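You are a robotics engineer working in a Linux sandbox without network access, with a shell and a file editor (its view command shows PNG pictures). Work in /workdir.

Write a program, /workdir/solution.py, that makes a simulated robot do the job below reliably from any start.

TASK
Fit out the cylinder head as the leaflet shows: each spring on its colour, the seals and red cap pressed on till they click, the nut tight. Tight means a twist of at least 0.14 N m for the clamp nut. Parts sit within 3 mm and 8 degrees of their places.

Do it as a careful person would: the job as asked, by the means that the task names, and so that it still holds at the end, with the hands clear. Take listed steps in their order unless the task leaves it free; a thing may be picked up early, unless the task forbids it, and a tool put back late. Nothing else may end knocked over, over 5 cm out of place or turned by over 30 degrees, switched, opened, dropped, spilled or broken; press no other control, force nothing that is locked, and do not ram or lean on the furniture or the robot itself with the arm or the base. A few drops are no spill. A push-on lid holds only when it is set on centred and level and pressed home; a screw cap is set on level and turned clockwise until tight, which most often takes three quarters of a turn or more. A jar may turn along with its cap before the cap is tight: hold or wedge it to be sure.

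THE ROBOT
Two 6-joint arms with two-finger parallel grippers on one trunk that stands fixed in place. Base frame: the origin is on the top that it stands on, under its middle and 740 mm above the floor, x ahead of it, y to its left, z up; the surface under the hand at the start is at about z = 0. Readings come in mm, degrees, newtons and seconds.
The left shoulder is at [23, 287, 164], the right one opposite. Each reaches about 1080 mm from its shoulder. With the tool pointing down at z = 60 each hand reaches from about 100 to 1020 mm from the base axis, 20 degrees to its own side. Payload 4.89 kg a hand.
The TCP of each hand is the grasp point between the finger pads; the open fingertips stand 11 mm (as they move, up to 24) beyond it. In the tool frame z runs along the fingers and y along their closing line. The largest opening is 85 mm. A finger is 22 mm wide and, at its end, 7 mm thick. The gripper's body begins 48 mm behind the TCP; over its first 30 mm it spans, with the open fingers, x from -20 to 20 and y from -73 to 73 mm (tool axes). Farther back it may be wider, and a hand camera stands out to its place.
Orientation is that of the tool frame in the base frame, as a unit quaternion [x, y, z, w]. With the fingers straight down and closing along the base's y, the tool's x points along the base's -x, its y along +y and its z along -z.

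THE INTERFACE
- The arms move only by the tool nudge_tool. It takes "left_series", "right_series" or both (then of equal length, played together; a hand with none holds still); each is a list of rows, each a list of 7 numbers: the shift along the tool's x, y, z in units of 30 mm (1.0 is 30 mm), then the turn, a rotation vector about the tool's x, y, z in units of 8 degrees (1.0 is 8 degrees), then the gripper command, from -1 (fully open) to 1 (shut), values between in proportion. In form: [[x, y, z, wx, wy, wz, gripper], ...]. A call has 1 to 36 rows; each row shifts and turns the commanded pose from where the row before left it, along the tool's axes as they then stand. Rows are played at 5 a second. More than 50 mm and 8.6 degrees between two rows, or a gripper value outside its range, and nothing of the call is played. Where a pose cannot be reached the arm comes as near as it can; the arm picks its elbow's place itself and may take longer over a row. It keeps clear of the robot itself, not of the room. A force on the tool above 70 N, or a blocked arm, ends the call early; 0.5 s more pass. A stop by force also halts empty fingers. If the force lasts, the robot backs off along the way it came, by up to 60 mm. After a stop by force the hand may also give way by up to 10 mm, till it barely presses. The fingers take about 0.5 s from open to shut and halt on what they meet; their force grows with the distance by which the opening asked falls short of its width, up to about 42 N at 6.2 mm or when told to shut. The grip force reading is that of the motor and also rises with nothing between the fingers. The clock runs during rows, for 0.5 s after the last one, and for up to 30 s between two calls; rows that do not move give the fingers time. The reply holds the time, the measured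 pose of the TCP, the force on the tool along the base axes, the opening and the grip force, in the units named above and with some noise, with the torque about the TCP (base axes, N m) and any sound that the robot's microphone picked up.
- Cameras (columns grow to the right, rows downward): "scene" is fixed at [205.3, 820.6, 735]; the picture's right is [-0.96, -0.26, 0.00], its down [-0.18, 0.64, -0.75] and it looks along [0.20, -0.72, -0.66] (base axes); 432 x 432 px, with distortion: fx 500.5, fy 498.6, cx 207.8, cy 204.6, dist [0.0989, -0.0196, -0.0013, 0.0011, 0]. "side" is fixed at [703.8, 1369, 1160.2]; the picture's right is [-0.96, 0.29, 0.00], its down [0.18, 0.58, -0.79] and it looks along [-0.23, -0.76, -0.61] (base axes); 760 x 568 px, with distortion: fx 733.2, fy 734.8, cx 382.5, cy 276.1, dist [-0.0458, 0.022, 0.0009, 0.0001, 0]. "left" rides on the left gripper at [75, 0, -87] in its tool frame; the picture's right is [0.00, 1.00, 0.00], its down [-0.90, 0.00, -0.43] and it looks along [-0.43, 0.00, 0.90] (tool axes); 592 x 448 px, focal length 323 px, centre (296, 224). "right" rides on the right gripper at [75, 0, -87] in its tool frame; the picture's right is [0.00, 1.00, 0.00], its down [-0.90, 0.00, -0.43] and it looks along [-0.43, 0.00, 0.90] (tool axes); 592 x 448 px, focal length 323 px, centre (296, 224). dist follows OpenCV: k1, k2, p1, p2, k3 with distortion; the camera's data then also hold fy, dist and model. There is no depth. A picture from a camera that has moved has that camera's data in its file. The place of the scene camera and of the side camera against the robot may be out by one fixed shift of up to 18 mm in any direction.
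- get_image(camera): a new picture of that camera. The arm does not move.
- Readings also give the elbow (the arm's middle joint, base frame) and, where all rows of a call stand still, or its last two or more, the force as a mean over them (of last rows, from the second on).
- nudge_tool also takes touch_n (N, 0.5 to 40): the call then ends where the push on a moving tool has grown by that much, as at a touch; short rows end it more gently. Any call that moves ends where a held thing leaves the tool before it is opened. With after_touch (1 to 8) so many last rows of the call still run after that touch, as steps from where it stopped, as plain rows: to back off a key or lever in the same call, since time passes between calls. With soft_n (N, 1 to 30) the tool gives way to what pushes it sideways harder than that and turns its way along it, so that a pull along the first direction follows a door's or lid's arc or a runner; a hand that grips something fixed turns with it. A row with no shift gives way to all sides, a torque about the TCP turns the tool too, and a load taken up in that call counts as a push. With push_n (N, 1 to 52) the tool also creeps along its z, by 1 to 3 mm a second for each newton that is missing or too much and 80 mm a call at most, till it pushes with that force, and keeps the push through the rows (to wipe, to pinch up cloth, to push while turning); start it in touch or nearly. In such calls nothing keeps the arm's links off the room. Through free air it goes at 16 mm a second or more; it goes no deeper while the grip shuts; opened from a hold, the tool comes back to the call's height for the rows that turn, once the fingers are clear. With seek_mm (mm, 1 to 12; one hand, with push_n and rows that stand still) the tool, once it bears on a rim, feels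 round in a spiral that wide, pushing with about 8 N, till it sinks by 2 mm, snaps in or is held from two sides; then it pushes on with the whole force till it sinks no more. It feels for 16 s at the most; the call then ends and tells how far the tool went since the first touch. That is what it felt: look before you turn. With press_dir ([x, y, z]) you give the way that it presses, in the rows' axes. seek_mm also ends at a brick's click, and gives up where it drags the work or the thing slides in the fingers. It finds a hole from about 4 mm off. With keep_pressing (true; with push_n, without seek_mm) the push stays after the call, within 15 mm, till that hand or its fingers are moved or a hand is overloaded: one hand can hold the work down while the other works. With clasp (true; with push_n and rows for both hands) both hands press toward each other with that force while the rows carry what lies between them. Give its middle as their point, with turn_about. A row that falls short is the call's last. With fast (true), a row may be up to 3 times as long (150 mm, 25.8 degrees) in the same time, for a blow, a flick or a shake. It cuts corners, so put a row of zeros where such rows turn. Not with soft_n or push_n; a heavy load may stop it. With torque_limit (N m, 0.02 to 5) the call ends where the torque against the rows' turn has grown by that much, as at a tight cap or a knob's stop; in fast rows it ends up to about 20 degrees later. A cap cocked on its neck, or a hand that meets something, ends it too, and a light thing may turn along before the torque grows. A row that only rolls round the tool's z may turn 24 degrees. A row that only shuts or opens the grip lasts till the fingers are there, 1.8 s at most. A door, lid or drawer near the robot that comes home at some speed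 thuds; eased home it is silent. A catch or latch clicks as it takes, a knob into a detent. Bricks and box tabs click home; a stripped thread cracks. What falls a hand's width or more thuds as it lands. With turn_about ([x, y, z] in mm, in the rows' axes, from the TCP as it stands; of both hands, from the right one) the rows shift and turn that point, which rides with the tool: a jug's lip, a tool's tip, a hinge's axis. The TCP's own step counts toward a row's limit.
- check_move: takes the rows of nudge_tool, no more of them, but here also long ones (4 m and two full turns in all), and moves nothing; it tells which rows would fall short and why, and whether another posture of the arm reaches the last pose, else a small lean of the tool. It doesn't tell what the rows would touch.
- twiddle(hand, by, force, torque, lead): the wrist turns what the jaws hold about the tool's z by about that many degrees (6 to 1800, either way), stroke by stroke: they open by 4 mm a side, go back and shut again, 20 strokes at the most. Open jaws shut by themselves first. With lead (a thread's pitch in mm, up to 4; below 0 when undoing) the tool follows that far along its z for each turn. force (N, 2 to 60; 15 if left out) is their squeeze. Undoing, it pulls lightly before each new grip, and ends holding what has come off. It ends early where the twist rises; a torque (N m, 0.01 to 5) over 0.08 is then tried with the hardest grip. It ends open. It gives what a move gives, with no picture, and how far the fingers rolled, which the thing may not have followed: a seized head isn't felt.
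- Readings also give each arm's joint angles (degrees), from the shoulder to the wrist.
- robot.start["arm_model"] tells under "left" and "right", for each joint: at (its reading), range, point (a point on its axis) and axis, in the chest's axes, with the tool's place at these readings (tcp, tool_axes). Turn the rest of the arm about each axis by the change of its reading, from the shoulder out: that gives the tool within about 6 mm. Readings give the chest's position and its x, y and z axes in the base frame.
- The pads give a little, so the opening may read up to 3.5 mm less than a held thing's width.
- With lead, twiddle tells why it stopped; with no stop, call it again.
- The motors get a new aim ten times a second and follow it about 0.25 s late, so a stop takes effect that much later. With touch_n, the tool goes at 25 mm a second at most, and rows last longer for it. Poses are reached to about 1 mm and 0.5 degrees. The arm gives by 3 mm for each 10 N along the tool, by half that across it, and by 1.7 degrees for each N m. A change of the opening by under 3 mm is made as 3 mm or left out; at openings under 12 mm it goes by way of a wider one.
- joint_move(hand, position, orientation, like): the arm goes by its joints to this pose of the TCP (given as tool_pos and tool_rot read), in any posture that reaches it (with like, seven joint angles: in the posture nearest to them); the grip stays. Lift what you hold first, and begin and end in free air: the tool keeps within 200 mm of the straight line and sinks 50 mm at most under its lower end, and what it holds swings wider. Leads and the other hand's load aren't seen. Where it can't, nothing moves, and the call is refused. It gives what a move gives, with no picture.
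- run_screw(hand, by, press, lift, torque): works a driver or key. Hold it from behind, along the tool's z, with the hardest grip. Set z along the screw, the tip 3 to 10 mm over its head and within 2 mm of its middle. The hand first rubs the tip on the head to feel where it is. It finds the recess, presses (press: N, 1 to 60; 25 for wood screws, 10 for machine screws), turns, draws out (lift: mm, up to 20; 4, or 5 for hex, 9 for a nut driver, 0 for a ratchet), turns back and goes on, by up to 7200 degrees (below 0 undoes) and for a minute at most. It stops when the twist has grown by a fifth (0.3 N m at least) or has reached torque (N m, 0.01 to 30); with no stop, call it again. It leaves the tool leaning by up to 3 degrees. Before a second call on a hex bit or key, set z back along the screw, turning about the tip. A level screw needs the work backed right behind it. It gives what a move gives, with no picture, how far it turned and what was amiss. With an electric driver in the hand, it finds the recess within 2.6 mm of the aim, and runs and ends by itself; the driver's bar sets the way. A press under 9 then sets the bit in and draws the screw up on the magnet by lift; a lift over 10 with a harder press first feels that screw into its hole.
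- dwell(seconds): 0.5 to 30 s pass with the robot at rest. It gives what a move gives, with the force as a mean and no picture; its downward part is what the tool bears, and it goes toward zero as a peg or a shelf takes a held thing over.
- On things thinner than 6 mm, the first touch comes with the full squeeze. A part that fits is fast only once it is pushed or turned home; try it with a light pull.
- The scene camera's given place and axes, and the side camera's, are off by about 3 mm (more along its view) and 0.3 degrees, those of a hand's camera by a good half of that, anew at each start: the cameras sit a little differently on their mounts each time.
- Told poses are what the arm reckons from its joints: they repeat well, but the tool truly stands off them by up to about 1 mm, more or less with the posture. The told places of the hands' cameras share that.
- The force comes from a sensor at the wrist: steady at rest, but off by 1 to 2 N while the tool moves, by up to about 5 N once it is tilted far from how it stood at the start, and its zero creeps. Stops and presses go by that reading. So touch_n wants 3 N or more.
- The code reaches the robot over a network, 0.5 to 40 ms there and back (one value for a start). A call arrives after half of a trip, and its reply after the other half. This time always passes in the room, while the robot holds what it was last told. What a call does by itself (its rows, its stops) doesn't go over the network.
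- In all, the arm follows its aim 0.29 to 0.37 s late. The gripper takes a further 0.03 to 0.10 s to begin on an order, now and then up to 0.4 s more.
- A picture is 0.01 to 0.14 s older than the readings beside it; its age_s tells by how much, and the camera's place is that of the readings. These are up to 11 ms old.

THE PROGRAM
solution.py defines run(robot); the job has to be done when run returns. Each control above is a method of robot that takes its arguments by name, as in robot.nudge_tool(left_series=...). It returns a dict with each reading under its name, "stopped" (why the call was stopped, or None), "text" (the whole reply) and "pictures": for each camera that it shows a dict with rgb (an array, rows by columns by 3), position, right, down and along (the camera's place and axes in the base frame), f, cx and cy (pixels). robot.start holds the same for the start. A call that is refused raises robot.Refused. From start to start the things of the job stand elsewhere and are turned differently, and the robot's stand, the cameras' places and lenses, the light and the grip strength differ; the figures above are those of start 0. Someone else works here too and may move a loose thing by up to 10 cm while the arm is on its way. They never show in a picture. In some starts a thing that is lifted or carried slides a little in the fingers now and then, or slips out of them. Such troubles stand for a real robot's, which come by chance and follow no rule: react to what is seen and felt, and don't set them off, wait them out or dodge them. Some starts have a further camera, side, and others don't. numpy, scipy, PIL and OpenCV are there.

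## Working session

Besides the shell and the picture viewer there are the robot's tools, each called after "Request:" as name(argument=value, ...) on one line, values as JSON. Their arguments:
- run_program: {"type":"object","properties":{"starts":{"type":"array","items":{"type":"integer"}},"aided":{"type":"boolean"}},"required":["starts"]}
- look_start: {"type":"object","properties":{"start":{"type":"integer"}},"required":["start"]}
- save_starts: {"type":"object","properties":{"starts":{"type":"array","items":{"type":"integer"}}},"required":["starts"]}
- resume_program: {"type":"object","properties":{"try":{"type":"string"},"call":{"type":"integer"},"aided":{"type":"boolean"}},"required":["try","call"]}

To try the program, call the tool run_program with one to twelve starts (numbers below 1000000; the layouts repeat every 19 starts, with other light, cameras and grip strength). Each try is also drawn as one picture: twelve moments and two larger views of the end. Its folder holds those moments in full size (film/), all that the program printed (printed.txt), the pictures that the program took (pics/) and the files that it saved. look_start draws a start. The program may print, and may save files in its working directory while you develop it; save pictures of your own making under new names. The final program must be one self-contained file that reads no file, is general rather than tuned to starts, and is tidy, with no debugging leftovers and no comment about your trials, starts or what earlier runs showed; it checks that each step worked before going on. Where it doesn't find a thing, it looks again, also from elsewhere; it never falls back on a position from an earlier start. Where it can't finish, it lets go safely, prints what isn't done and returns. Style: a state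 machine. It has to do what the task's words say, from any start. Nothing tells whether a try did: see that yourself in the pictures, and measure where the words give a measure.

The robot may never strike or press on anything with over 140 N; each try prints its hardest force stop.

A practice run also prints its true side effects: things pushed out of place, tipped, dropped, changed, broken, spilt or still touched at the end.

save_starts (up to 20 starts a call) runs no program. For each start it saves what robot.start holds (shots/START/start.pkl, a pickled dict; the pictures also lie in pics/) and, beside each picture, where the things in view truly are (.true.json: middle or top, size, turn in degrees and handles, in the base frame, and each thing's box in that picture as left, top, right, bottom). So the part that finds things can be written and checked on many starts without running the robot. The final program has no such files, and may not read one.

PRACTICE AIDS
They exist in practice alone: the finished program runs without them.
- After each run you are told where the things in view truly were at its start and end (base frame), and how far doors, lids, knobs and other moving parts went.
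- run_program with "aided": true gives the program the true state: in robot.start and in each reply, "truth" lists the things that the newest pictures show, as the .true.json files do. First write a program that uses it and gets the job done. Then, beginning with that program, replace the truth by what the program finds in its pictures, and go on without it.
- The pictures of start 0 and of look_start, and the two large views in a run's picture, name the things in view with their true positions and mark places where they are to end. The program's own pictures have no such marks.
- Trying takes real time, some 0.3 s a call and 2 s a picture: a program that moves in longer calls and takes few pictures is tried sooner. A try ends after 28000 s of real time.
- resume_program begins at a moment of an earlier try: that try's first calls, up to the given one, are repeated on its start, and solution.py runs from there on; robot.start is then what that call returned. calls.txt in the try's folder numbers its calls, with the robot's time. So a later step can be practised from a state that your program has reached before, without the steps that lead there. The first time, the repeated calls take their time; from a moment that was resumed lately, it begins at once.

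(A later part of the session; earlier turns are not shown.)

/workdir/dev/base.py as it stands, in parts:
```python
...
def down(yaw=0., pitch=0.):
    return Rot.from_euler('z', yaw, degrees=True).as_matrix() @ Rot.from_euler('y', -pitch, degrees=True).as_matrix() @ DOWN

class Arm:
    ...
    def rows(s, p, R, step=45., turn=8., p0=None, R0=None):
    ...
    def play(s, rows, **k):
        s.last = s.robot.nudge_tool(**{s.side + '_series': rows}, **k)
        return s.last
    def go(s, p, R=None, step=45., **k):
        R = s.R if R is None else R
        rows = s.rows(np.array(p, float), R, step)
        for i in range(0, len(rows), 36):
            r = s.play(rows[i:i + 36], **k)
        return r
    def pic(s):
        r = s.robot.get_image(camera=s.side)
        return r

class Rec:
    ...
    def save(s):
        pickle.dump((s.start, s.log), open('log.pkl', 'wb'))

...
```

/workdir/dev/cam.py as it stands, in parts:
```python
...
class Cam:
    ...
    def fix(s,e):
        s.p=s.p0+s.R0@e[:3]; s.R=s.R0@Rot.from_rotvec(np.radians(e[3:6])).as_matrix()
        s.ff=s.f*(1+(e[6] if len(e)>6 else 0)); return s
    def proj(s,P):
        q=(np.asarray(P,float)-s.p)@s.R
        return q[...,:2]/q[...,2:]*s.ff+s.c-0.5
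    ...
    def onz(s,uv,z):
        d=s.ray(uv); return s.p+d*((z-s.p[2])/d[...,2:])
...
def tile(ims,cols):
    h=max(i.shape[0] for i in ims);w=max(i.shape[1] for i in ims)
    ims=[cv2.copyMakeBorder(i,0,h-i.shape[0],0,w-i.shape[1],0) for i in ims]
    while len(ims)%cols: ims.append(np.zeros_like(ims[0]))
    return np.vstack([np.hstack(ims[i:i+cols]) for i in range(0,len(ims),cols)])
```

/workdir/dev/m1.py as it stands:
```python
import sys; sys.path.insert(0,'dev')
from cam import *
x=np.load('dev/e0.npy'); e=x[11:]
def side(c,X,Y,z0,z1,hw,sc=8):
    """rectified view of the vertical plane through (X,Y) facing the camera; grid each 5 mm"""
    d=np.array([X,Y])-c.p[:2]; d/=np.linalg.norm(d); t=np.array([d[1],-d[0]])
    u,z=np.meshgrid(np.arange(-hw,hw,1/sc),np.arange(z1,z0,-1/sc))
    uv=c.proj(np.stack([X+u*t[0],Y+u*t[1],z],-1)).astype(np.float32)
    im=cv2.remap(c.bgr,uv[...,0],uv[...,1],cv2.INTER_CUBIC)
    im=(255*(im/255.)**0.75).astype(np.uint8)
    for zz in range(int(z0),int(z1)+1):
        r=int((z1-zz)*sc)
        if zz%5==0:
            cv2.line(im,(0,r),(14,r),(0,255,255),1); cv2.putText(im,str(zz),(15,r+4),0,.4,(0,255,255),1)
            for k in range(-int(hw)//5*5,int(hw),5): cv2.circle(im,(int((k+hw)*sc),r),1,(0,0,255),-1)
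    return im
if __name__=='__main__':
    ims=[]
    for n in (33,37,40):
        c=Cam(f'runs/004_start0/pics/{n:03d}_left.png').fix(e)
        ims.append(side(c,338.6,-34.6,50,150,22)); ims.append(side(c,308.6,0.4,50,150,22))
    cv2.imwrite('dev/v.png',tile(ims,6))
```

```bash
cd /workdir; cut -c1-190 runs/005_start0/printed.txt | head -56; ls -la runs/005_start0/
```

```text
left 0 0 [0.  0.4 0.4] [ 74.8    0.33 -88.2 ] [-0.4302 -0.0024  0.9028] [-3.6e-03  1.0e+00  9.0e-04] [38.7, 3.0, 0.0, 98.9, 101.7, 90.2, 38.6]
left 0 0 [ 0.2 -0.1  0.6] [ 74.9    0.25 -87.9 ] [-0.4308 -0.0016  0.9024] [-0.0037  1.     -0.    ] [37.5, 6.3, 0.0, 104.3, 110.7, 89.8, 37.5]
left 0 -15 [-0.5 -0.3 -0.7] [ 74.86   0.29 -88.08] [-4.303e-01  1.000e-04  9.027e-01] [-0.003   1.     -0.0016] [31.6, 14.9, 0.0, 91.7, 93.8, 82.0, 30.6]
left 0 20 [0.7 0.2 0.5] [ 74.42   0.42 -88.13] [-0.4292 -0.0024  0.9032] [-3.5e-03  1.0e+00  9.0e-04] [49.0, -1.2, 0.0, 117.2, 129.2, 105.0, 47.2]
left -45 0 [-0.3 -0.7  0.2] [ 75.02   0.41 -88.14] [-0.4293 -0.0023  0.9031] [-4.0000e-03  1.0001e+00  6.0000e-04] [39.0, 6.6, 0.0, 102.4, 108.9, 90.1, -6.1]
left -90 0 [0.6 0.7 0.1] [ 75.42   0.42 -87.89] [-0.4307 -0.002   0.9025] [-3.3e-03  1.0e+00  5.0e-04] [39.8, 6.1, 0.0, 103.0, 109.1, 90.1, -50.2]
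left -135 0 [-0.4 -0.5 -0.7] [ 75.45  -0.26 -88.2 ] [-4.294e-01 -9.000e-04  9.031e-01] [-3.e-03  1.e+00 -4.e-04] [40.3, 5.0, 0.0, 104.4, 109.4, 90.0, -94.4]
left -90 15 [0.1 0.2 0.6] [ 75.1    0.14 -88.2 ] [-0.4307 -0.0021  0.9025] [-0.002   1.0001  0.0014] [29.5, -3.7, 0.0, 116.5, 120.0, 76.8, -60.1]
left 0 0 [-0.2 -0.1 -0.2] [ 74.52   0.52 -88.15] [-0.4295 -0.0011  0.9031] [-3.4e-03  1.0e+00 -3.0e-04] [37.7, 5.7, 0.0, 103.5, 109.3, 90.0, 37.9]
left 45 0 [ 0.3  0.  -0. ] [ 74.79  -0.17 -88.08] [-0.4304 -0.0017  0.9027] [-3.2e-03  1.0e+00  2.0e-04] [37.2, 4.3, 0.0, 105.0, 109.5, 90.0, 81.9]
left 90 0 [-0.4 -0.2  0.2] [ 74.88  -0.31 -88.21] [-0.4295 -0.0012  0.903 ] [-3.8e-03  1.0e+00 -4.0e-04] [37.5, 3.2, 0.0, 106.2, 109.4, 90.0, 127.7]
left 135 0 [-0.   0.   0.1] [ 75.14  -0.48 -87.93] [-0.4308 -0.0016  0.9025] [-0.0037  1.     -0.    ] [38.4, 2.8, 0.0, 106.6, 109.3, 89.7, 173.2]
left 90 15 [0.6 0.6 0.2] [ 74.68  -0.39 -87.83] [-0.4298 -0.0019  0.9029] [-3.5e-03  1.0e+00  5.0e-04] [45.6, 14.5, 0.0, 91.5, 95.1, 100.4, 137.0]
left 0 0 [-0.3 -0.6 -0.1] [ 74.48   0.   -88.05] [-4.300e-01 -6.000e-04  9.028e-01] [-2.5e-03  1.0e+00 -5.0e-04] [37.8, 5.9, 0.0, 103.3, 109.0, 89.9, 37.6]
-1 85.3 0.0 [330.  339.7  10.9] [-0.1, -0.6, 1.3] stopped in row 14 (left hand): the force on the tool changed by as much as was asked; the commanded pose now lies on the row's line, as far 
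     [330.  339.7  10.9] [-0.5, -0.6, 1.1]
     [330.2 340.1  99.6]
-0.6 68.4 0.2 [330.7 340.6  16.6] [0.3, -0.7, 0.8] stopped in row 11 (left hand): the force on the tool changed by as much as was asked; the commanded pose now lies on the row's line, as far
     [330.6 340.6  16.6] [0.2, -0.1, 1.0]
     [328.9 340.2  99.7]
-0.2 51.2 0.0 [330.8 339.7  20.6] [-0.2, -0.6, 1.0] stopped in row 9 (left hand): the force on the tool changed by as much as was asked; the commanded pose now lies on the row's line, as far
     [330.8 339.7  20.6] [0.0, -0.5, 0.7]
     [329.2 340.3  99.7]
0.1 38.5 0.1 [330.5 340.2  22.4] [-0.5, -0.5, 1.4] stopped in row 9 (left hand): the force on the tool changed by as much as was asked; the commanded pose now lies on the row's line, as far 
     [330.4 340.2  22.4] [-0.4, -0.3, 0.7]
     [330.  339.7 100.1]
0.3 29.1 0.1 [330.4 340.4  23.7] [-0.3, -0.6, 0.0] stopped in row 8 (left hand): the force on the tool changed by as much as was asked; the commanded pose now lies on the row's line, as far 
     [330.3 340.4  23.7] [-0.3, -0.6, 0.5]
     [329.7 340.3  99.7]
0.5 21.3 0.0 [331.1 340.2  24. ] [0.3, -0.3, 0.4] stopped in row 8 (left hand): the force on the tool changed by as much as was asked; the commanded pose now lies on the row's line, as far a
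     [331.  340.2  24. ] [0.0, -0.1, 0.5]
     [329.6 339.6 100.1]
0.7 12.5 0.0 [330.7 340.1  24.3] [-0.2, -0.4, 0.7] stopped in row 7 (left hand): the force on the tool changed by as much as was asked; the commanded pose now lies on the row's line, as far 
     [330.6 340.1  24.3] [-0.4, -0.7, 0.7]
     [329.5 339.9  99.4]
1 0.0 30.1 [330.6 340.2  23.9] [0.0, -0.3, 0.8] stopped in row 8 (left hand): the force on the tool changed by as much as was asked; the commanded pose now lies on the row's line, as far alo
     [330.5 340.2  23.9] [-0.4, -0.4, 0.5]
     [329.1 339.6 100. ]
right 0 0 [0.2 0.4 0.7] [ 74.08  -0.37 -87.66] [-0.4296 -0.0016  0.903 ] [-2.6e-03  1.0e+00  6.0e-04] [38.5, 2.9, 0.0, 99.0, 102.0, 89.7, 38.4]
right 0 0 [-1.1 -0.  -0.1] [ 73.98   0.13 -87.65] [-0.43   -0.0017  0.9028] [-2.9e-03  1.0e+00  5.0e-04] [37.5, 6.3, 0.0, 104.4, 110.7, 89.7, 37.5]
right 0 -15 [ 0.5 -0.4 -0. ] [ 7.413e+01  1.000e-02 -8.806e+01] [-4.308e-01 -7.000e-04  9.025e-01] [-2.4e-03  1.0e+00 -5.0e-04] [31.6, 15.0, 0.0, 91.4, 93.5, 82.3, 30.7]
right 0 20 [ 0.5  0.4 -0.3] [ 74.15  -0.22 -87.39] [-0.4308 -0.0016  0.9024] [-3.7e-03  1.0e+00 -1.0e-04] [49.1, -1.1, 0.0, 117.4, 129.6, 105.1, 47.3]
right -45 0 [-0.3 -0.1  0.5] [ 74.49   0.69 -87.37] [-0.4313 -0.0021  0.9022] [-2.8e-03  1.0e+00  9.0e-04] [37.1, 4.4, 0.0, 104.9, 109.2, 89.8, 82.0]
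right -90 0 [ 0.   0.1 -0.4] [ 74.93   1.17 -87.62] [-0.4289 -0.0017  0.9033] [-2.9e-03  1.0e+00  5.0e-04] [37.5, 3.3, 0.0, 106.1, 109.2, 90.1, 127.6]
right -135 0 [ 0.5 -0.3 -0.4] [ 75.62   1.07 -87.67] [-0.4313 -0.003   0.9022] [-0.0039  1.0001  0.0015] [38.5, 2.9, 0.0, 106.6, 109.4, 90.2, 173.7]
right -90 15 [-0.5  0.3  0.7] [ 74.76   0.87 -87.76] [-0.4301 -0.0028  0.9028] [-0.003   1.      0.0016] [45.7, 14.3, 0.0, 91.7, 95.4, 100.2, 136.8]
right 0 0 [-0.2  0.2 -0.3] [ 73.72  -0.15 -87.95] [-0.4294 -0.0014  0.9031] [-3.6e-03  1.0e+00 -3.0e-04] [37.8, 5.8, 0.0, 103.4, 109.2, 90.0, 37.7]
right 45 0 [ 0.7  0.  -0. ] [ 74.57  -0.77 -87.57] [-4.314e-01 -4.000e-04  9.021e-01] [-2.7e-03  1.0e+00 -8.0e-04] [38.8, 6.6, 0.0, 102.4, 108.8, 90.0, -6.1]
right 90 0 [-0.2  0.3  0.8] [ 75.58  -0.96 -87.51] [-4.309e-01 -7.000e-04  9.024e-01] [-0.0035  1.     -0.001 ] [39.8, 6.1, 0.0, 102.9, 109.0, 89.8, -50.3]
right 135 0 [ 0.2 -0.2 -0. ] [ 75.85  -0.29 -87.58] [-0.4315 -0.0024  0.9021] [-4.1e-03  1.0e+00  7.0e-04] [40.1, 5.0, 0.0, 104.2, 109.1, 89.9, -94.6]
right 90 15 [-0.2  0.1 -0. ] [ 75.23  -1.01 -87.75] [-0.4297 -0.0017  0.9029] [-3.1e-03  1.0e+00  4.0e-04] [29.6, -3.7, 0.0, 116.7, 120.5, 76.9, -59.9]
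right 0 0 [ 0.  -0.8 -0. ] [ 7.402e+01  8.000e-02 -8.815e+01] [-4.297e-01 -4.000e-04  9.030e-01] [-0.0038  1.     -0.0013] [37.7, 5.7, 0.0, 103.4, 109.2, 90.1, 37.9]
-1 85.3 0.1 [ 330.3 -340.    10.8] [0.4, 0.1, 0.6] stopped in row 14 (right hand): the force on the tool changed by as much as was asked; the commanded pose now lies on the row's line, as fa
     [ 330.2 -340.    10.9] [0.0, 0.2, 0.6]
     [ 329.8 -340.1   99.9]
-0.6 68.1 0.4 [ 329.8 -340.4   16.7] [0.0, -0.1, 0.6] stopped in row 11 (right hand): the force on the tool changed by as much as was asked; the commanded pose now lies on the row's line, as
total 39008
drwxr-xr-x 4 agent agent     4096 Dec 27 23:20 .
drwxr-xr-x 6 agent agent     4096 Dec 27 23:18 ..
-rw-r--r-- 1 agent agent     4087 Jan  1  1970 calls.txt
drwxr-xr-x 2 agent agent     4096 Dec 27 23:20 film
-rw-r--r-- 1 agent agent  1094976 Jan  1  1970 film.png
-rw-r--r-- 1 agent agent 38806294 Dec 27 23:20 log.pkl
drwxr-xr-x 2 agent agent     4096 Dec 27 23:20 pics
-rw-r--r-- 1 agent agent     8766 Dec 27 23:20 printed.txt
-rw-r--r-- 1 agent agent     3876 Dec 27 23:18 solution.py
```

```bash
cd /workdir; cat >> dev/cam.py <<'E'
import pickle
class LCam(Cam):
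    def __init__(s,j,tool=None):
        s.rgb=j['rgb']; s.bgr=s.rgb[:,:,::-1].copy()
        s.p0=np.array(j['position']); R=np.array([j['right'],j['down'],j['along']]).T
        u,_,v=np.linalg.svd(R); s.R0=u@v
        s.f,s.c=j['f'],np.array([j['cx'],j['cy']]); s.fix(np.zeros(6)); s.tool=tool
def loadlog(path):
    st,log=pickle.load(open(path,'rb')); last=st; out=[]
    for n,k,r in log:
        if n=='get_image':
            h=k['camera']; c=LCam(r['pictures'][h],(np.array(last[h+'_tool_pos']),Rot.from_quat(last[h+'_tool_rot']).as_matrix(),last[h+'_opening'])); c.side=h; out.append(c)
        elif 'left_tool_pos' in r: last=r
    return out
E
cat > dev/ba2.py <<'E'
import sys; sys.path.insert(0,'dev')
from cam import *
from scipy.optimize import least_squares
from scipy.ndimage import map_coordinates
np.set_printoptions(suppress=True,linewidth=200)
RINGS=np.array([[32,35],[32,-35],[-32,35],[-32,-35.]])
def solve(cams,x,free,spans=(3,2,1.5,1.5)):
    def centres(x):
        a=np.radians(x[3]);return x[:2]+RINGS@np.array([[np.cos(a),np.sin(a)],[-np.sin(a),np.cos(a)]])
    for it,span in enumerate(spans):
        obs=[];C=centres(x)
        for ci,c in enumerate(cams):
            c.fix(x[6:]); im=c.rgb.astype(float)
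            for k in range(4):
                ch=(im[...,2]-im[...,0])*(1 if k%2==0 else -1)
                for e,sg in ((4,1),(5,-1)):
                    for a in np.linspace(0,2*np.pi,40,endpoint=False):
                        rr=x[e]+np.arange(-span,span+.01,.1)
                        P=np.c_[C[k,0]+rr*np.cos(a),C[k,1]+rr*np.sin(a),np.full(len(rr),x[2])]
                        uv=c.proj(P)
                        if uv.min()<2 or uv[:,0].max()>589 or uv[:,1].max()>445: continue
                        v=map_coordinates(ch,uv.T[::-1],order=1)*sg
                        if v[-3:].mean()-v[:3].mean()<45: continue
                        mid=(v[-3:].mean()+v[:3].mean())/2; i=np.argmax(v>mid)
                        if i==0: continue
                        t=(mid-v[i-1])/(v[i]-v[i-1]); obs.append((ci,k,e,*(uv[i-1]+t*(uv[i]-uv[i-1]))))
        obs=np.array(obs)
        def res(y):
            xx=x.copy();xx[free]=y;C=centres(xx)
            out=np.zeros(len(obs))
            for ci,c in enumerate(cams):
                m=obs[:,0]==ci; c.fix(xx[6:]); P=c.onz(obs[m,3:],xx[2]); k=obs[m,1].astype(int)
                out[m]=np.hypot(P[:,0]-C[k,0],P[:,1]-C[k,1])-xx[obs[m,2].astype(int)]
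            return out
        s=least_squares(res,x[free],loss='soft_l1',f_scale=.2);x=x.copy();x[free]=s.x
    r=res(x[free]); return x,np.median(abs(r))
if __name__=='__main__':
  allc=loadlog(sys.argv[1])
  for h in ('left','right'):
    cams=[c for c in allc if c.side==h][:14]
    mp=np.mean([c.tool[1].T@(c.p0-c.tool[0]) for c in cams],0);mR=Rot.from_matrix([c.tool[1].T@c.R0 for c in cams]).mean().as_matrix()
    print(h,mp,mR)
    for hyp in 'ab':
        if hyp=='b':
            for c in cams: c.p0=c.tool[0]+c.R0@mR.T@mp
        x=np.r_[370,0,61,0,16.55,20.73,0,0,4 if h=='left' else 0,0,0,0.]
        x,m=solve(cams,x,np.arange(12));print(h,hyp,np.round(x,2),m)
        np.save(f'dev/e_{h}_{hyp}.npy',x)
        for c in cams:
            y,m=solve([c],x,np.arange(4),(1.5,1.5)); print('    ',np.round(y[:4]-x[:4],2),round(m,3),np.round(c.tool[0]+c.R0@mR.T@mp-c.p0,2))
E
python3 dev/ba2.py runs/005_start0/log.pkl
```

```text
left [ 74.88916205   0.08288964 -88.0705457 ] [[-0.00330766 -0.90280156 -0.43004465]
 [ 0.99999452 -0.00292895 -0.0015426 ]
 [ 0.00013308 -0.4300474   0.9028063 ]]
left a [370.62   0.32  60.97  -0.6   16.63  20.73  -0.27  -1.39   5.49  -0.03  -0.19   0.37] 0.06728983907751385
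     [-0.03 -0.04 -0.02  0.01] 0.029 [-0.1  -0.15 -0.14]
     [0.05 0.05 0.   0.  ] 0.031 [-0.06 -0.15  0.11]
     [-0.    0.22 -0.17  0.01] 0.033 [-0.06 -0.37 -0.01]
     [-0.02 -0.07  0.03 -0.01] 0.052 [-0.36 -0.25 -0.12]
     [-0.01 -0.06  0.06  0.01] 0.025 [-0.03 -0.3  -0.02]
     [ 0.   -0.07 -0.14 -0.  ] 0.023 [-0.3  -0.47  0.12]
     [ 0.1   0.22 -0.05  0.02] 0.029 [-0.24 -0.64 -0.08]
     [-0.2  -0.08  0.15  0.01] 0.035 [-0.04 -0.19 -0.14]
     [-0.06  0.11 -0.08 -0.01] 0.027 [-0.31 -0.48 -0.03]
     [-0.03 -0.14  0.08 -0.  ] 0.025 [-0.28  0.09 -0.04]
     [-0.15  0.05  0.15 -0.  ] 0.027 [-0.38  0.04 -0.09]
     [-0.06 -0.08 -0.02 -0.01] 0.032 [-0.53 -0.28  0.09]
     [ 0.19 -0.13 -0.07  0.02] 0.04 [-0.52 -0.26  0.21]
     [ 0.2   0.02 -0.02 -0.03] 0.025 [-0.41 -0.04  0.02]
left b [370.28   0.03  60.31  -0.45  16.63  20.73  -0.43  -1.77   6.01  -0.01  -0.15   0.22] 0.0629169774402758
     [ 0.02 -0.02 -0.14  0.01] 0.028 [0. 0. 0.]
     [ 0.15  0.06  0.09 -0.  ] 0.029 [0. 0. 0.]
     [-0.06  0.04 -0.1   0.01] 0.032 [0. 0. 0.]
     [ 0.02 -0.14 -0.08 -0.01] 0.051 [0. 0. 0.]
     [ 0.08 -0.04  0.04  0.01] 0.026 [0. 0. 0.]
     [-0.08 -0.09 -0.03 -0.  ] 0.023 [0. 0. 0.]
     [ 0.21  0.1  -0.12  0.01] 0.029 [0. 0. 0.]
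     [-0.05  0.03  0.05  0.  ] 0.032 [0. 0. 0.]
     [-0.2  -0.17 -0.09 -0.  ] 0.026 [0. 0. 0.]
     [-0.01  0.01  0.03 -0.01] 0.025 [0. 0. 0.]
     [-0.08  0.2   0.04 -0.  ] 0.026 [0. 0. 0.]
     [-0.06 -0.1   0.06 -0.02] 0.03 [0. 0. 0.]
     [ 0.14 -0.08  0.06  0.01] 0.038 [0. 0. 0.]
     [-0.03  0.14  0.05 -0.03] 0.025 [0. 0. 0.]
right [ 74.65040263   0.0167546  -87.69246204] [[-0.00322743 -0.90263105 -0.43040304]
 [ 0.99999477 -0.00282685 -0.00157019]
 [ 0.00020062 -0.43040585  0.90263545]]
right a [370.65   0.    60.72  -0.29  16.63  20.72  -1.57   1.04   0.27  -0.12   0.24   0.06] 0.07136441186385056
     [-0.03 -0.07 -0.12  0.02] 0.035 [-0.5   0.38  0.11]
     [ 0.04  0.11  0.04 -0.01] 0.038 [-0.64 -0.11  0.07]
     [ 0.02  0.32 -0.02 -0.05] 0.035 [-0.64 -0.11 -0.24]
     [-0.09 -0.22  0.01  0.04] 0.056 [-0.6   0.25  0.06]
     [-0.04  0.1  -0.    0.  ] 0.033 [-0.63 -0.28  0.25]
     [ 0.08  0.03 -0.2  -0.  ] 0.03 [-1.15 -0.43  0.2 ]
     [-0.09 -0.11  0.    0.03] 0.03 [-1.25  0.01 -0.06]
     [-0.37 -0.2   0.11  0.03] 0.037 [-0.75 -0.15 -0.01]
     [ 0.06  0.01  0.02 -0.01] 0.037 [-0.83  0.16 -0.18]
     [-0.05  0.08 -0.03  0.  ] 0.037 [-0.59  0.33  0.04]
     [ 0.04 -0.13 -0.01  0.01] 0.038 [-0.9   0.88  0.14]
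     [-0.05 -0.06 -0.04 -0.01] 0.037 [-1.06  0.48  0.02]
     [ 0.37 -0.11  0.09  0.03] 0.039 [-1.04  0.61  0.16]
     [ 0.03  0.07  0.17 -0.01] 0.034 [-0.56 -0.15 -0.4 ]
right b [369.67   0.15  60.71  -0.66  16.63  20.72  -0.16   1.05   0.13  -0.04  -0.12   0.32] 0.06164200369863693
     [-0.05 -0.02 -0.04  0.02] 0.035 [0. 0. 0.]
     [-0.02  0.    0.14  0.  ] 0.036 [0. 0. 0.]
     [-0.03  0.16 -0.11 -0.01] 0.031 [0. 0. 0.]
     [-0.08 -0.03 -0.06 -0.01] 0.054 [0. 0. 0.]
     [0.08 0.03 0.2  0.  ] 0.032 [0. 0. 0.]
     [ 0.02 -0.11 -0.04 -0.  ] 0.029 [0. 0. 0.]
     [ 0.01 -0.03 -0.03  0.03] 0.029 [0. 0. 0.]
     [-0.08 -0.12  0.01 -0.01] 0.028 [0. 0. 0.]
     [-0.19  0.1  -0.06 -0.01] 0.038 [0. 0. 0.]
     [-0.03  0.05  0.    0.  ] 0.034 [0. 0. 0.]
     [0.02 0.16 0.08 0.  ] 0.036 [0. 0. 0.]
     [ 0.08 -0.1  -0.   -0.01] 0.034 [0. 0. 0.]
     [ 0.22 -0.03  0.08 -0.01] 0.031 [0. 0. 0.]
     [ 0.04 -0.11 -0.15 -0.  ] 0.034 [0. 0. 0.]
```

```bash
cd /workdir; cat > dev/m3.py <<'E'
import sys; sys.path.insert(0,'dev')
from cam import *
from m1 import side
eL=np.load('dev/e0.npy')[11:]; eR=np.r_[-1.3,0.9,0.2,0,0,0]
C=lambda n,h:Cam(f'runs/004_start0/pics/{n:03d}_{h}.png').fix(eL if h=='left' else eR)
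a=side(C(64,'right'),450,-190,-15,160,30,6)
def top(c,X,Y,z,hw,sc=8):
    u,v=np.meshgrid(np.arange(hw,-hw,-1/sc),np.arange(hw,-hw,-1/sc))
    uv=c.proj(np.stack([X+v,Y+u,np.full(u.shape,z)],-1)).astype(np.float32)
    im=cv2.remap(c.bgr,uv[...,0],uv[...,1],cv2.INTER_CUBIC); im=(255*(im/255.)**0.65).astype(np.uint8)
    for i in range(0,2*hw,5):
        for j in range(0,2*hw,5): cv2.circle(im,(i*sc,j*sc),1,(0,0,255),-1)
    return im
b=tile([side(C(53,'right'),404,-392,-10,25,15,10),top(C(47,'right'),404,-392,15,15,10),side(C(10,'left'),366,279,-15,25,20,8),top(C(4,'left'),366,279,11,20,8),top(C(15,'left'),277,405,44,20,8),top(C(77,'right'),543,-127,13,15,10),side(C(77,'right'),543,-127,-15,25,15,8),side(C(67,'right'),467,-120,-10,30,15,8),top(C(23,'left'),370.5,.4,81,20,8)],3)
c=top(C(59,'right'),305,-195,10,45,8)
cv2.imwrite('dev/v.png',np.hstack([cv2.copyMakeBorder(i,0,1050-i.shape[0],0,0,0) for i in (a,b,c)]))
E
python3 dev/m3.py
cat dev/base.py > solution.py; cat >> solution.py <<'E'

def run(robot):
    robot = Rec(robot)
    L, Rr = Arm(robot, 'left'), Arm(robot, 'right')
    L.go([330, 200, 300], down(0)); Rr.go([350, -300, 330], down(0))
    L.go([330, 200, 200], down(90))
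    R = down(90, 55)
    Rr.go([330, -120, 330], R)
    for g in (-1, -0.1, 0.6):
        L.grip = g; L.play([[0,0,0,0,0,0,g]]*3); Rr.pic(); print(L.p, L.last['left_opening'])
    L.go([330, 200, 200], down(0)); Rr.pic()
    L.go([330, 400, 300], down(0))
    Rr.go([330, -120, 330], down(90))
    Rr.go([250, -50, 330], down(170)); Rr.pic(); print(Rr.last['text'])
    Rr.go([250, -50, 250], down(170, 30)); Rr.pic()
    Rr.go([250, -150, 250], down(120, 40)); Rr.pic()
    Rr.go([250, -150, 300], down(0, 0)); Rr.pic()
    print(robot.check_move(right_series=Rr.rows(np.array([72., 292, 50]), down(90), 150, 25))['text'])
    print(robot.check_move(left_series=L.rows(np.array([72., 292, 50]), down(0), 150, 25)))
    print(robot.check_move(right_series=Rr.rows(np.array([68., -87, 50]), down(0), 150, 25))['text'])
    print(robot.check_move(right_series=Rr.rows(np.array([110., -287, 25]), down(0), 150, 25))['text'])
    robot.save()
E
```

```text
(no output)
```

View /workdir/dev/v.png

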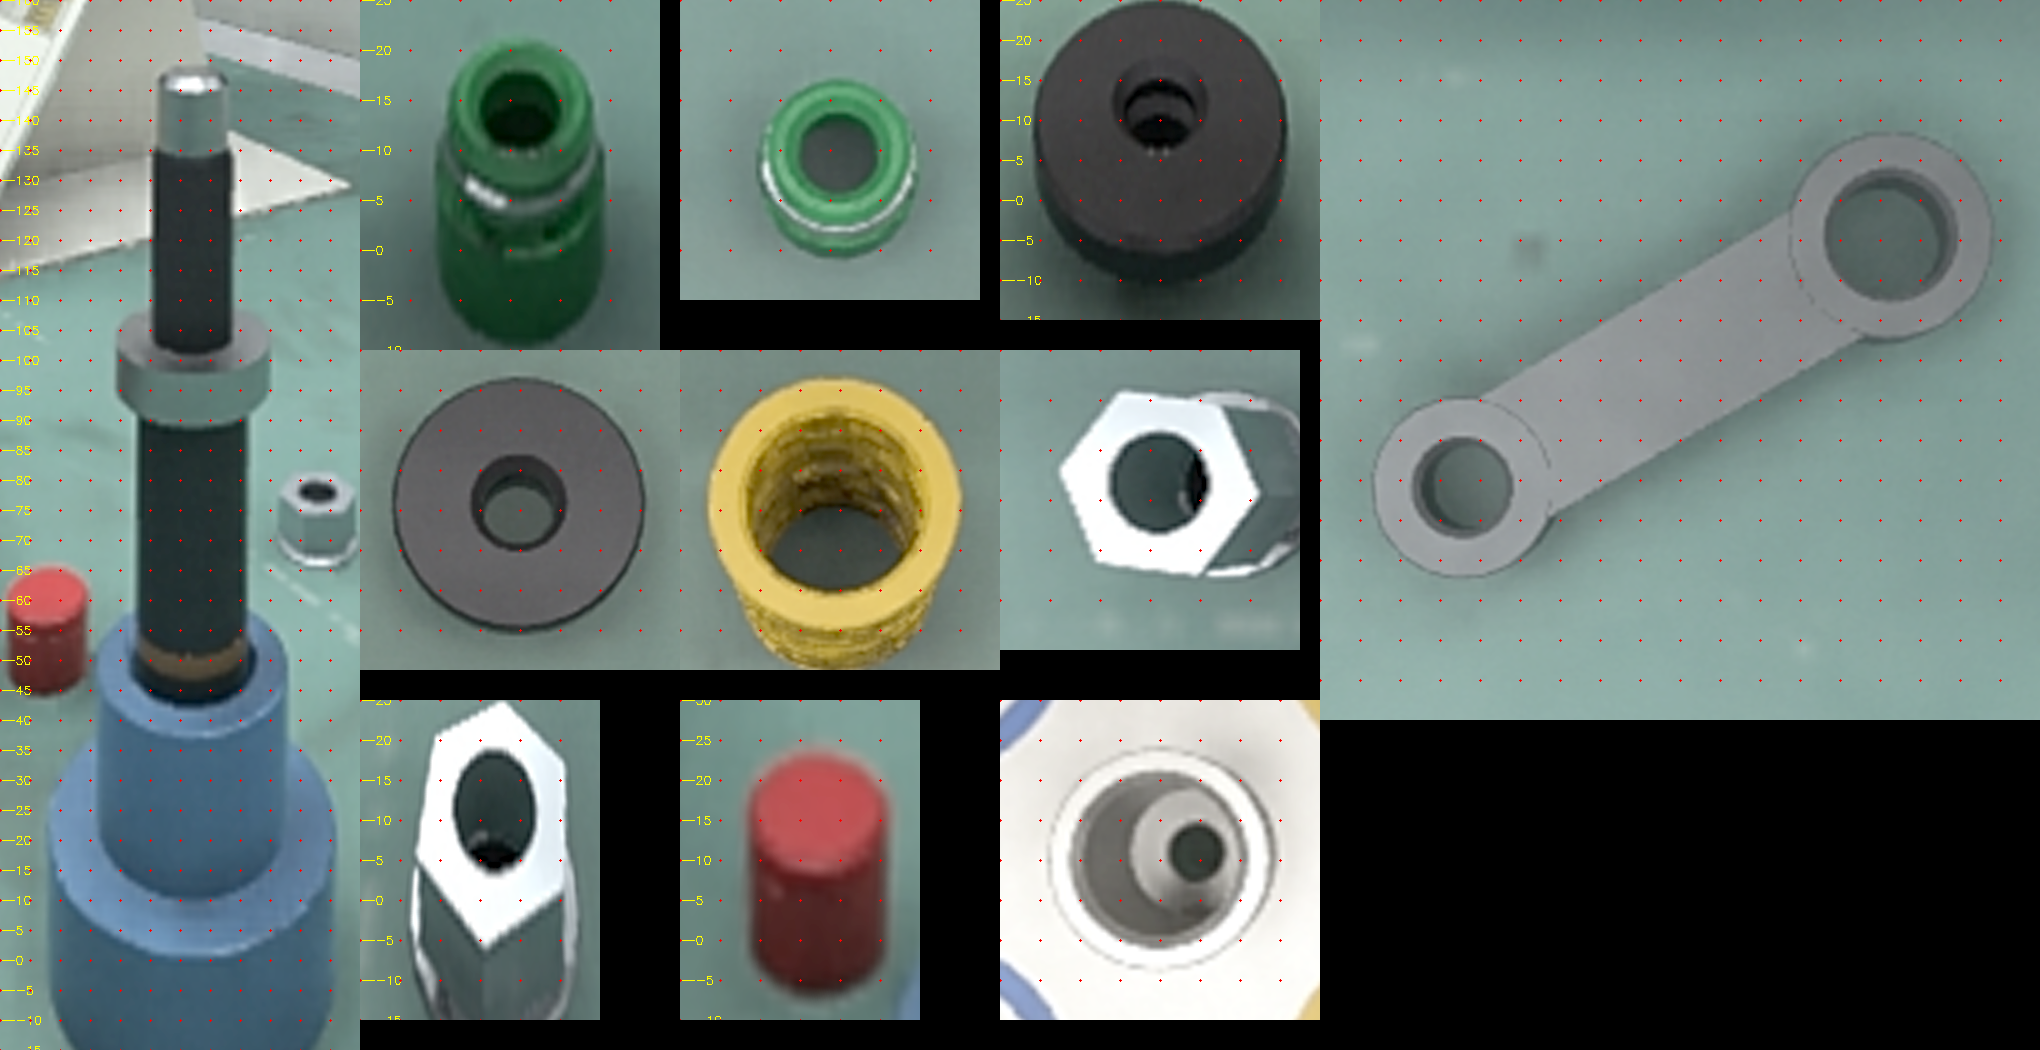

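Request:
run_program(starts=[0])

```text
start 0: the program ran to its end; ended at 32 s after 26 calls; force stops 0; side effects: none; picture: runs/006_start0/film.png
truly, at the start (base frame, mm): inlet spring middle [229.0, -37.0, 22.0], turned -68.0 degrees; valve retainer middle [476.0, 170.0, 6.0], turned -164.0 degrees; inlet spring middle [445.0, 452.0, 22.0], turned -93.0 degrees; valve retainer middle [199.0, 127.0, 6.0], turned 91.0 degrees; exhaust spring middle [244.0, 260.0, 22.0], turned 145.0 degrees; valve retainer middle [223.0, 75.0, 6.0], turned 156.0 degrees; exhaust spring middle [277.0, 405.0, 22.0], turned -110.0 degrees; valve retainer middle [366.0, 279.0, 6.0], turned 25.0 degrees; pencil injector middle [450.0, -190.0, 76.0], turned -90.0 degrees; injector clamp middle [305.0, -195.0, 5.0], turned -149.0 degrees; stem seal middle [488.0, -276.0, 8.0], turned -37.0 degrees; stem seal middle [157.0, -75.0, 8.0], turned 38.0 degrees; stem seal middle [226.0, -400.0, 8.0], turned 121.0 degrees; stem seal middle [404.0, -392.0, 8.0], turned -156.0 degrees; clamp nut middle [543.0, -127.0, 7.0], turned 173.0 degrees; injector cap middle [467.0, -120.0, 9.0], turned 103.0 degrees
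truly, at the end (base frame, mm): inlet spring middle [229.0, -37.0, 22.0], turned -68.0 degrees; valve retainer middle [476.0, 170.0, 6.0], turned -164.0 degrees; inlet spring middle [445.0, 452.0, 22.0], turned -93.0 degrees; valve retainer middle [199.0, 127.0, 6.0], turned 91.0 degrees; exhaust spring middle [244.0, 260.0, 22.0], turned 145.0 degrees; valve retainer middle [223.0, 75.0, 6.0], turned 156.0 degrees; exhaust spring middle [277.0, 405.0, 22.0], turned -110.0 degrees; valve retainer middle [366.0, 279.0, 6.0], turned 25.0 degrees; pencil injector middle [450.0, -190.0, 76.0], turned -90.0 degrees; injector clamp middle [305.0, -195.0, 5.0], turned -149.0 degrees; stem seal middle [488.0, -276.0, 8.0], turned -37.0 degrees; stem seal middle [157.0, -75.0, 8.0], turned 38.0 degrees; stem seal middle [226.0, -400.0, 8.0], turned 121.0 degrees; stem seal middle [404.0, -392.0, 8.0], turned -156.0 degrees; clamp nut middle [543.0, -127.0, 7.0], turned 173.0 degrees; injector cap middle [467.0, -120.0, 9.0], turned 103.0 degrees
[330.1 200.3 200.4] 85.3
[330.1 200.3 200.4] 47.3
[330.1 200.3 200.4] 17.2
t: 24.1
left_tool_pos: [329.7, 400.0, 299.7]
left_tool_rot: [-0.003, 1.0, -0.001, 0.0]
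left_wrist_force: [0.0, -0.3, 0.1]
left_ft_torque: [0.06, -0.02, -0.02]
left_opening: 17.2
left_grip_force: 0.1
left_joint angles: [-25.6, -36.9, 0.0, 121.3, 84.3, 89.9, -25.3]
left_elbow: [-166.9, 303.0, 504.2]
right_tool_pos: [250.1, -50.0, 329.8]
right_tool_rot: [0.996, -0.087, 0.004, 0.002]
right_wrist_force: [-0.1, -0.1, 0.1]
right_ft_torque: [0.02, -0.02, 0.01]
right_opening: 85.3
right_grip_force: 0.1
right_joint angles: [44.3, -13.3, 0.0, 104.2, 91.0, 90.5, -125.7]
right_elbow: [-15.0, -483.2, 577.9]
right joints allow a turn about the tool's z of: [300.0, -50.0]
chest position: [-0.0, -0.1, 164.2]
chest axes: [[1.0, 0.0, 0.0], [0.0, 1.0, 0.0], [0.0, 0.0, 1.0]]
right hand would fall short: row 3, 4 (row 3: the arm would meet the other arm; short by 38.0 mm and 6.0 degrees; no clear posture reaches the last pose from here)
{'stopped': None, 'text': "left hand would fall short: row 2, 3 (row 2: the arm would meet the robot's body; short by 90.0 mm and 0.0 degrees; no clear posture reaches the last pose from here; it does with the tool turned by [30.0, 0.0, 0.0] degrees about the base axes)", 'left hand would fall short': "row 2, 3 (row 2: the arm would meet the robot's body; short by 90.0 mm and 0.0 degrees; no clear posture reaches the last pose from here; it does with the tool turned by [30.0, 0.0, 0.0] degrees about the base axes)", 'pictures': {}}
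every row is in reach
right hand would fall short: row 2, 3 (row 2: the arm would meet the robot's body; short by 8.0 mm and 0.0 degrees; no clear posture reaches the last pose from here)
```

```bash
cd /workdir; cat > dev/m4.py <<'E'
import sys; sys.path.insert(0,'dev')
from cam import *
from m1 import side
cs=loadlog('runs/006_start0/log.pkl')
ims=[side(c.fix(np.r_[-1.3,0.9,0.2,0,0,0]),330,200,165,400,110,2) for c in cs[:4]]
ims2=[c.bgr[::-1,::-1][:,60:500] for c in cs[4:]]
cv2.imwrite('dev/v.png',tile(ims+ims2,4))
E
python3 dev/m4.py
```

```text
(no output)
```

View /workdir/dev/v.png

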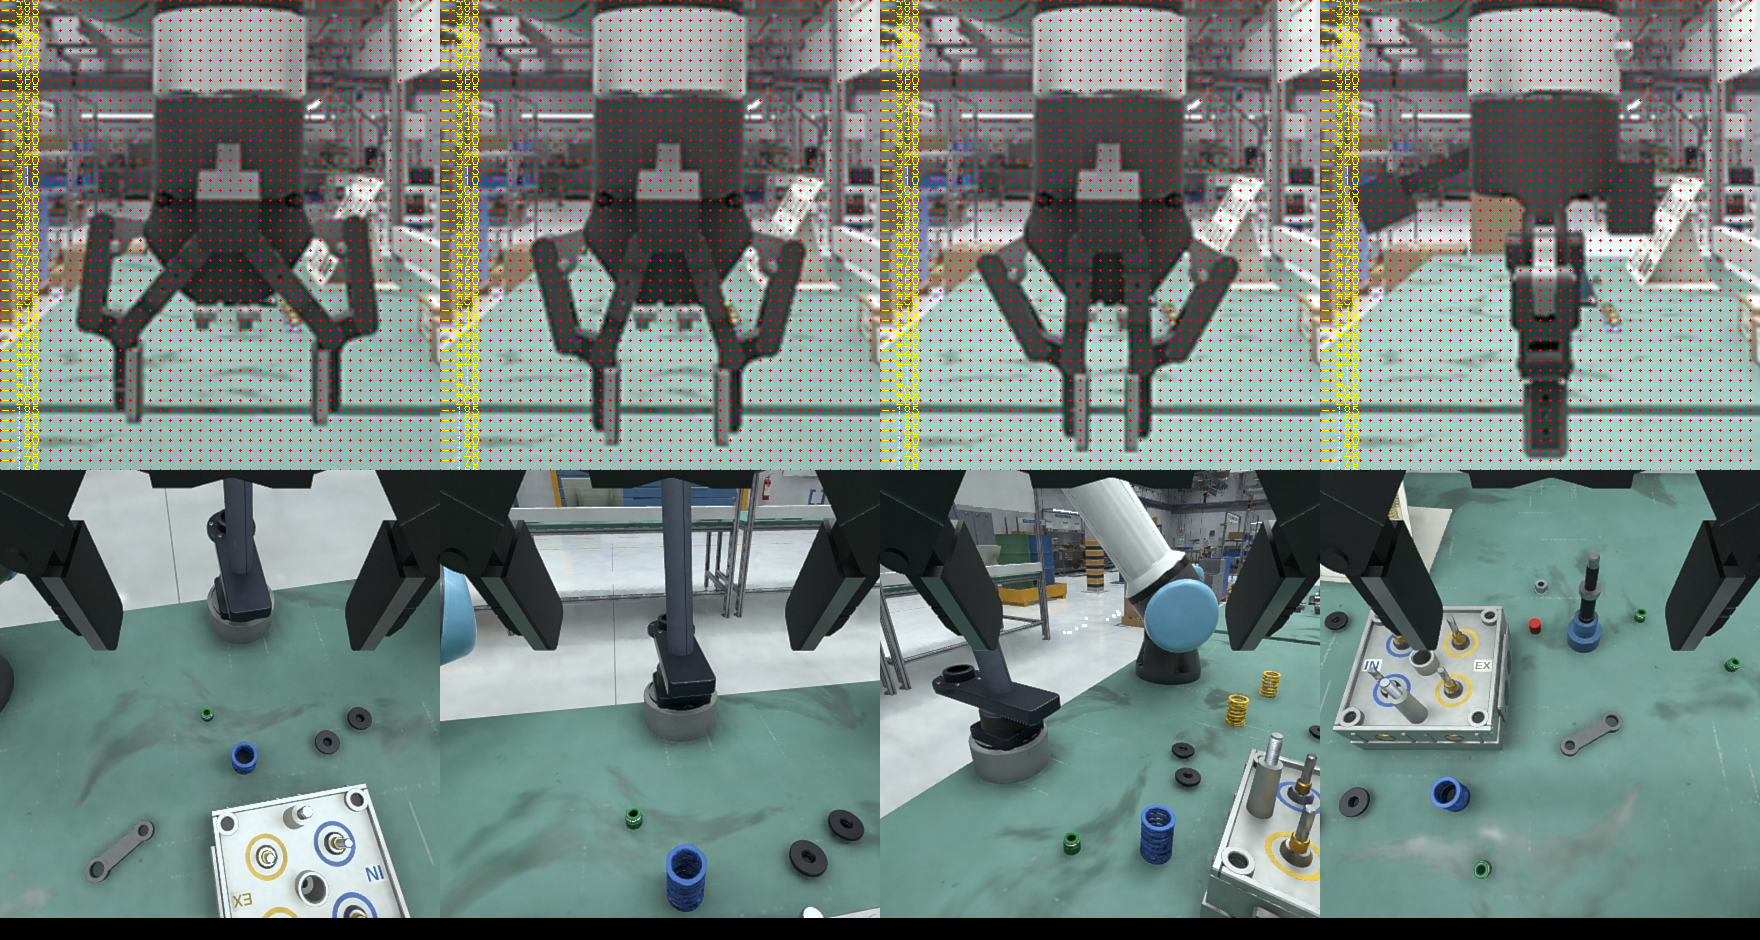

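```bash
cd /workdir; cat >> dev/base.py <<'E'

def G(w): return float(np.clip(1 - 2 * w / 85., -1, 1))
def TIP(w): return float(np.interp(w, [0, 13, 21.3, 29.5, 38.2, 51.2, 68.2, 85.3], [24.1, 24.4, 24.1, 23.7, 22.7, 20.8, 16.7, 10.9]))
def show(A, tag):
    r = A.last; h = A.side
    extra = {k: v for k, v in r.items() if k not in ('text', 'pictures', 'truth', 't', 'stopped', 'chest position', 'chest axes') and not k.startswith(('left_', 'right_', 'left joints', 'right joints'))}
    print(tag, r['t'], A.p, 'F', r[h + '_wrist_force'], 'T', r[h + '_ft_torque'], 'w', r[h + '_opening'], r[h + '_grip_force'], (r['stopped'] or '')[:150], extra)
def settle(A, p, R, n=3):
    for i in range(n):
        A.go(p, R)
        if np.linalg.norm(A.p - p) < 0.25: break
def hand(A, w, n=2):
    A.grip = G(w); A.play([[0, 0, 0, 0, 0, 0, A.grip]] * n)
E
cat dev/base.py > solution.py; cat >> solution.py <<'E'

def run(robot):
    robot = Rec(robot)
    L, A = Arm(robot, 'left'), Arm(robot, 'right')
    L.go([350, 400, 300], down(0))
    A.go([404, -392, 100], down(0)); show(A, 'go')
    for i in range(3):
        A.play([[0,0,0,0,0,0,-1]]); print('zero', A.p, A.last['right_tool_rot'])
    for d in (0.2, 0.2, 0.2, 0.2, -0.2, -0.2, -0.2, -0.2, 1, -1, 3, -3, 10, -10, 10, -10, 30, -30, 30, -30):
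        A.play([[0,d/30,0,0,0,0,-1]]); print(d, A.p, A.last['right_tool_rot'])
    hand(A, 32)
    settle(A, np.array([404, -392, 40.]), down(0)); show(A, 'above')
    settle(A, np.array([404, -392, 26.]), down(0)); show(A, 'down')
    hand(A, 0); show(A, 'grip')
    A.go([404, -392, 100]); show(A, 'lift'); A.pic()
    A.go([380, -300, 200]); A.go([338, -35, 200]); 
    settle(A, np.array([338, -35, 135.]), down(0)); show(A, 'hover'); A.pic()
    A.go([338, -35, 85], step=3, touch_n=4); show(A, 'touch'); A.pic()
    for f in (5, 10, 15, 20, 25, 30, 35, 40, 48):
        A.play([[0,0,0,0,0,0,A.grip]] * 5, push_n=f); show(A, 'push %d' % f)
    print(A.last['text'])
    A.pic()
    hand(A, 28); show(A, 'open')
    A.go([338, -35, 140]); A.pic()
    robot.save()
E
```

```text
(no output)
```

Request:
run_program(starts=[0])

```text
start 0: the program ran to its end; ended at 59 s after 56 calls; force stops 0; side effects: none; picture: runs/007_start0/film.png
truly, at the start (base frame, mm): inlet spring middle [229.0, -37.0, 22.0], turned -68.0 degrees; valve retainer middle [476.0, 170.0, 6.0], turned -164.0 degrees; inlet spring middle [445.0, 452.0, 22.0], turned -93.0 degrees; valve retainer middle [199.0, 127.0, 6.0], turned 91.0 degrees; exhaust spring middle [244.0, 260.0, 22.0], turned 145.0 degrees; valve retainer middle [223.0, 75.0, 6.0], turned 156.0 degrees; exhaust spring middle [277.0, 405.0, 22.0], turned -110.0 degrees; valve retainer middle [366.0, 279.0, 6.0], turned 25.0 degrees; pencil injector middle [450.0, -190.0, 76.0], turned -90.0 degrees; injector clamp middle [305.0, -195.0, 5.0], turned -149.0 degrees; stem seal middle [488.0, -276.0, 8.0], turned -37.0 degrees; stem seal middle [157.0, -75.0, 8.0], turned 38.0 degrees; stem seal middle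 [226.0, -400.0, 8.0], turned 121.0 degrees; stem seal middle [404.0, -392.0, 8.0], turned -156.0 degrees; clamp nut middle [543.0, -127.0, 7.0], turned 173.0 degrees; injector cap middle [467.0, -120.0, 9.0], turned 103.0 degrees
truly, at the end (base frame, mm): inlet spring middle [229.0, -37.0, 22.0], turned -68.0 degrees; valve retainer middle [476.0, 170.0, 6.0], turned -164.0 degrees; inlet spring middle [445.0, 452.0, 22.0], turned -93.0 degrees; valve retainer middle [199.0, 127.0, 6.0], turned 91.0 degrees; exhaust spring middle [244.0, 260.0, 22.0], turned 145.0 degrees; valve retainer middle [223.0, 75.0, 6.0], turned 156.0 degrees; exhaust spring middle [277.0, 405.0, 22.0], turned -110.0 degrees; valve retainer middle [366.0, 279.0, 6.0], turned 25.0 degrees; pencil injector middle [450.0, -190.0, 76.0], turned -90.0 degrees; injector clamp middle [305.0, -195.0, 5.0], turned -149.0 degrees; stem seal middle [488.0, -276.0, 8.0], turned -37.0 degrees; stem seal middle [157.0, -75.0, 8.0], turned 38.0 degrees; stem seal middle [226.0, -400.0, 8.0], turned 121.0 degrees; stem seal middle [455.0, -455.0, 8.0], turned -161.0 degrees; clamp nut middle [543.0, -127.0, 7.0], turned 173.0 degrees; injector cap middle [467.0, -120.0, 9.0], turned 103.0 degrees
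31.7 0.1  {}
down 31.2 [ 404.2 -392.8   26.1] F [0.0, 0.0, -0.3] T [0.0, 0.01, -0.01] w 31.7 0.0  {}
grip 32.5 [ 404.2 -392.8   26.1] F [-0.3, -0.1, -0.2] T [0.01, -0.05, -0.01] w 0.0 33.8  {}
lift 33.7 [ 403.5 -391.5  100. ] F [-0.3, -0.4, -0.3] T [0.05, -0.04, -0.01] w 0.0 33.6  {}
hover 39.9 [338.  -35.5 135.1] F [-0.4, 0.1, -0.3] T [0.01, -0.05, -0.01] w 0.0 33.6  {}
touch 41.3 [338.2 -35.3 129.9] F [0.0, -0.1, 0.8] T [0.04, -0.02, 0.01] w 0.0 33.9 stopped in row 4 (right hand): the force on the tool changed by as much as was asked; the commanded pose now lies on the row's line, as far along as t {'stopped in row 4 (right hand)': "the force on the tool changed by as much as was asked; the commanded pose now lies on the row's line, as far along as the tool got"}
push 5 43.0 [338.1 -35.3 129.9] F [-0.4, -0.7, 3.3] T [0.03, 0.03, 0.0] w 0.0 34.5  {}
push 10 44.6 [338.1 -35.3 129.9] F [-2.4, -2.3, 11.1] T [0.01, 0.04, 0.02] w 0.0 34.4  {}
push 15 46.3 [338.1 -35.3 129.9] F [-3.5, -3.3, 16.0] T [0.0, 0.06, 0.0] w 0.0 33.6  {}
push 20 48.0 [338.1 -35.3 129.9] F [-4.7, -4.6, 21.4] T [0.01, 0.08, 0.0] w 0.0 33.3  {}
push 25 49.6 [338.1 -35.4 129.9] F [-6.0, -5.4, 26.4] T [0.0, 0.07, 0.0] w 0.0 34.1  {}
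push 30 51.3 [338.1 -35.4 129.8] F [-6.2, -6.2, 29.1] T [0.05, 0.13, 0.01] w 0.0 33.9  {}
push 35 53.0 [338.1 -35.4 129.8] F [-7.4, -7.0, 34.1] T [0.02, 0.13, -0.01] w 0.0 33.7  {}
push 40 54.7 [338.1 -35.4 129.8] F [-8.6, -8.3, 41.8] T [0.01, 0.22, 0.0] w 0.0 33.9  {}
push 48 56.3 [338.1 -35.4 129.8] F [-9.8, -9.3, 47.1] T [0.02, 0.21, -0.01] w 0.0 33.9  {}
t: 56.3
left_tool_pos: [349.7, 399.4, 299.6]
left_tool_rot: [0.0, 1.0, 0.0, 0.0]
left_wrist_force: [0.2, -0.5, 0.3]
left_mean force: [-0.06, -0.54, 0.26]
left_ft_torque: [0.08, 0.02, 0.0]
left_opening: 85.3
left_grip_force: 0.0
left_joint angles: [-23.5, -33.3, 0.0, 120.1, 86.8, 90.0, -23.5]
left_elbow: [-151.0, 321.2, 519.0]
right_tool_pos: [338.1, -35.4, 129.8]
right_tool_rot: [0.0, 1.0, 0.002, -0.001]
right_wrist_force: [-9.8, -9.3, 47.1]
right_mean force: [-9.71, -9.24, 46.5]
right_ft_torque: [0.02, 0.21, -0.01]
right_opening: 0.0
right_grip_force: 33.9
right_joint angles: [37.6, 3.7, 0.0, 119.7, 123.5, 89.8, 37.6]
right_elbow: [77.9, -398.1, 587.9]
right joints allow a turn about the tool's z of: [130.0, -210.0]
chest position: [-0.1, -0.1, 164.2]
chest axes: [[1.0, 0.0, 0.0005], [0.0, 1.0, 0.0], [-0.0005, 0.0, 1.0]]
open 58.5 [338.1 -35.4 129.8] F [-0.4, -0.7, 0.3] T [0.11, -0.04, 0.01] w 28.1 0.1  {}
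```

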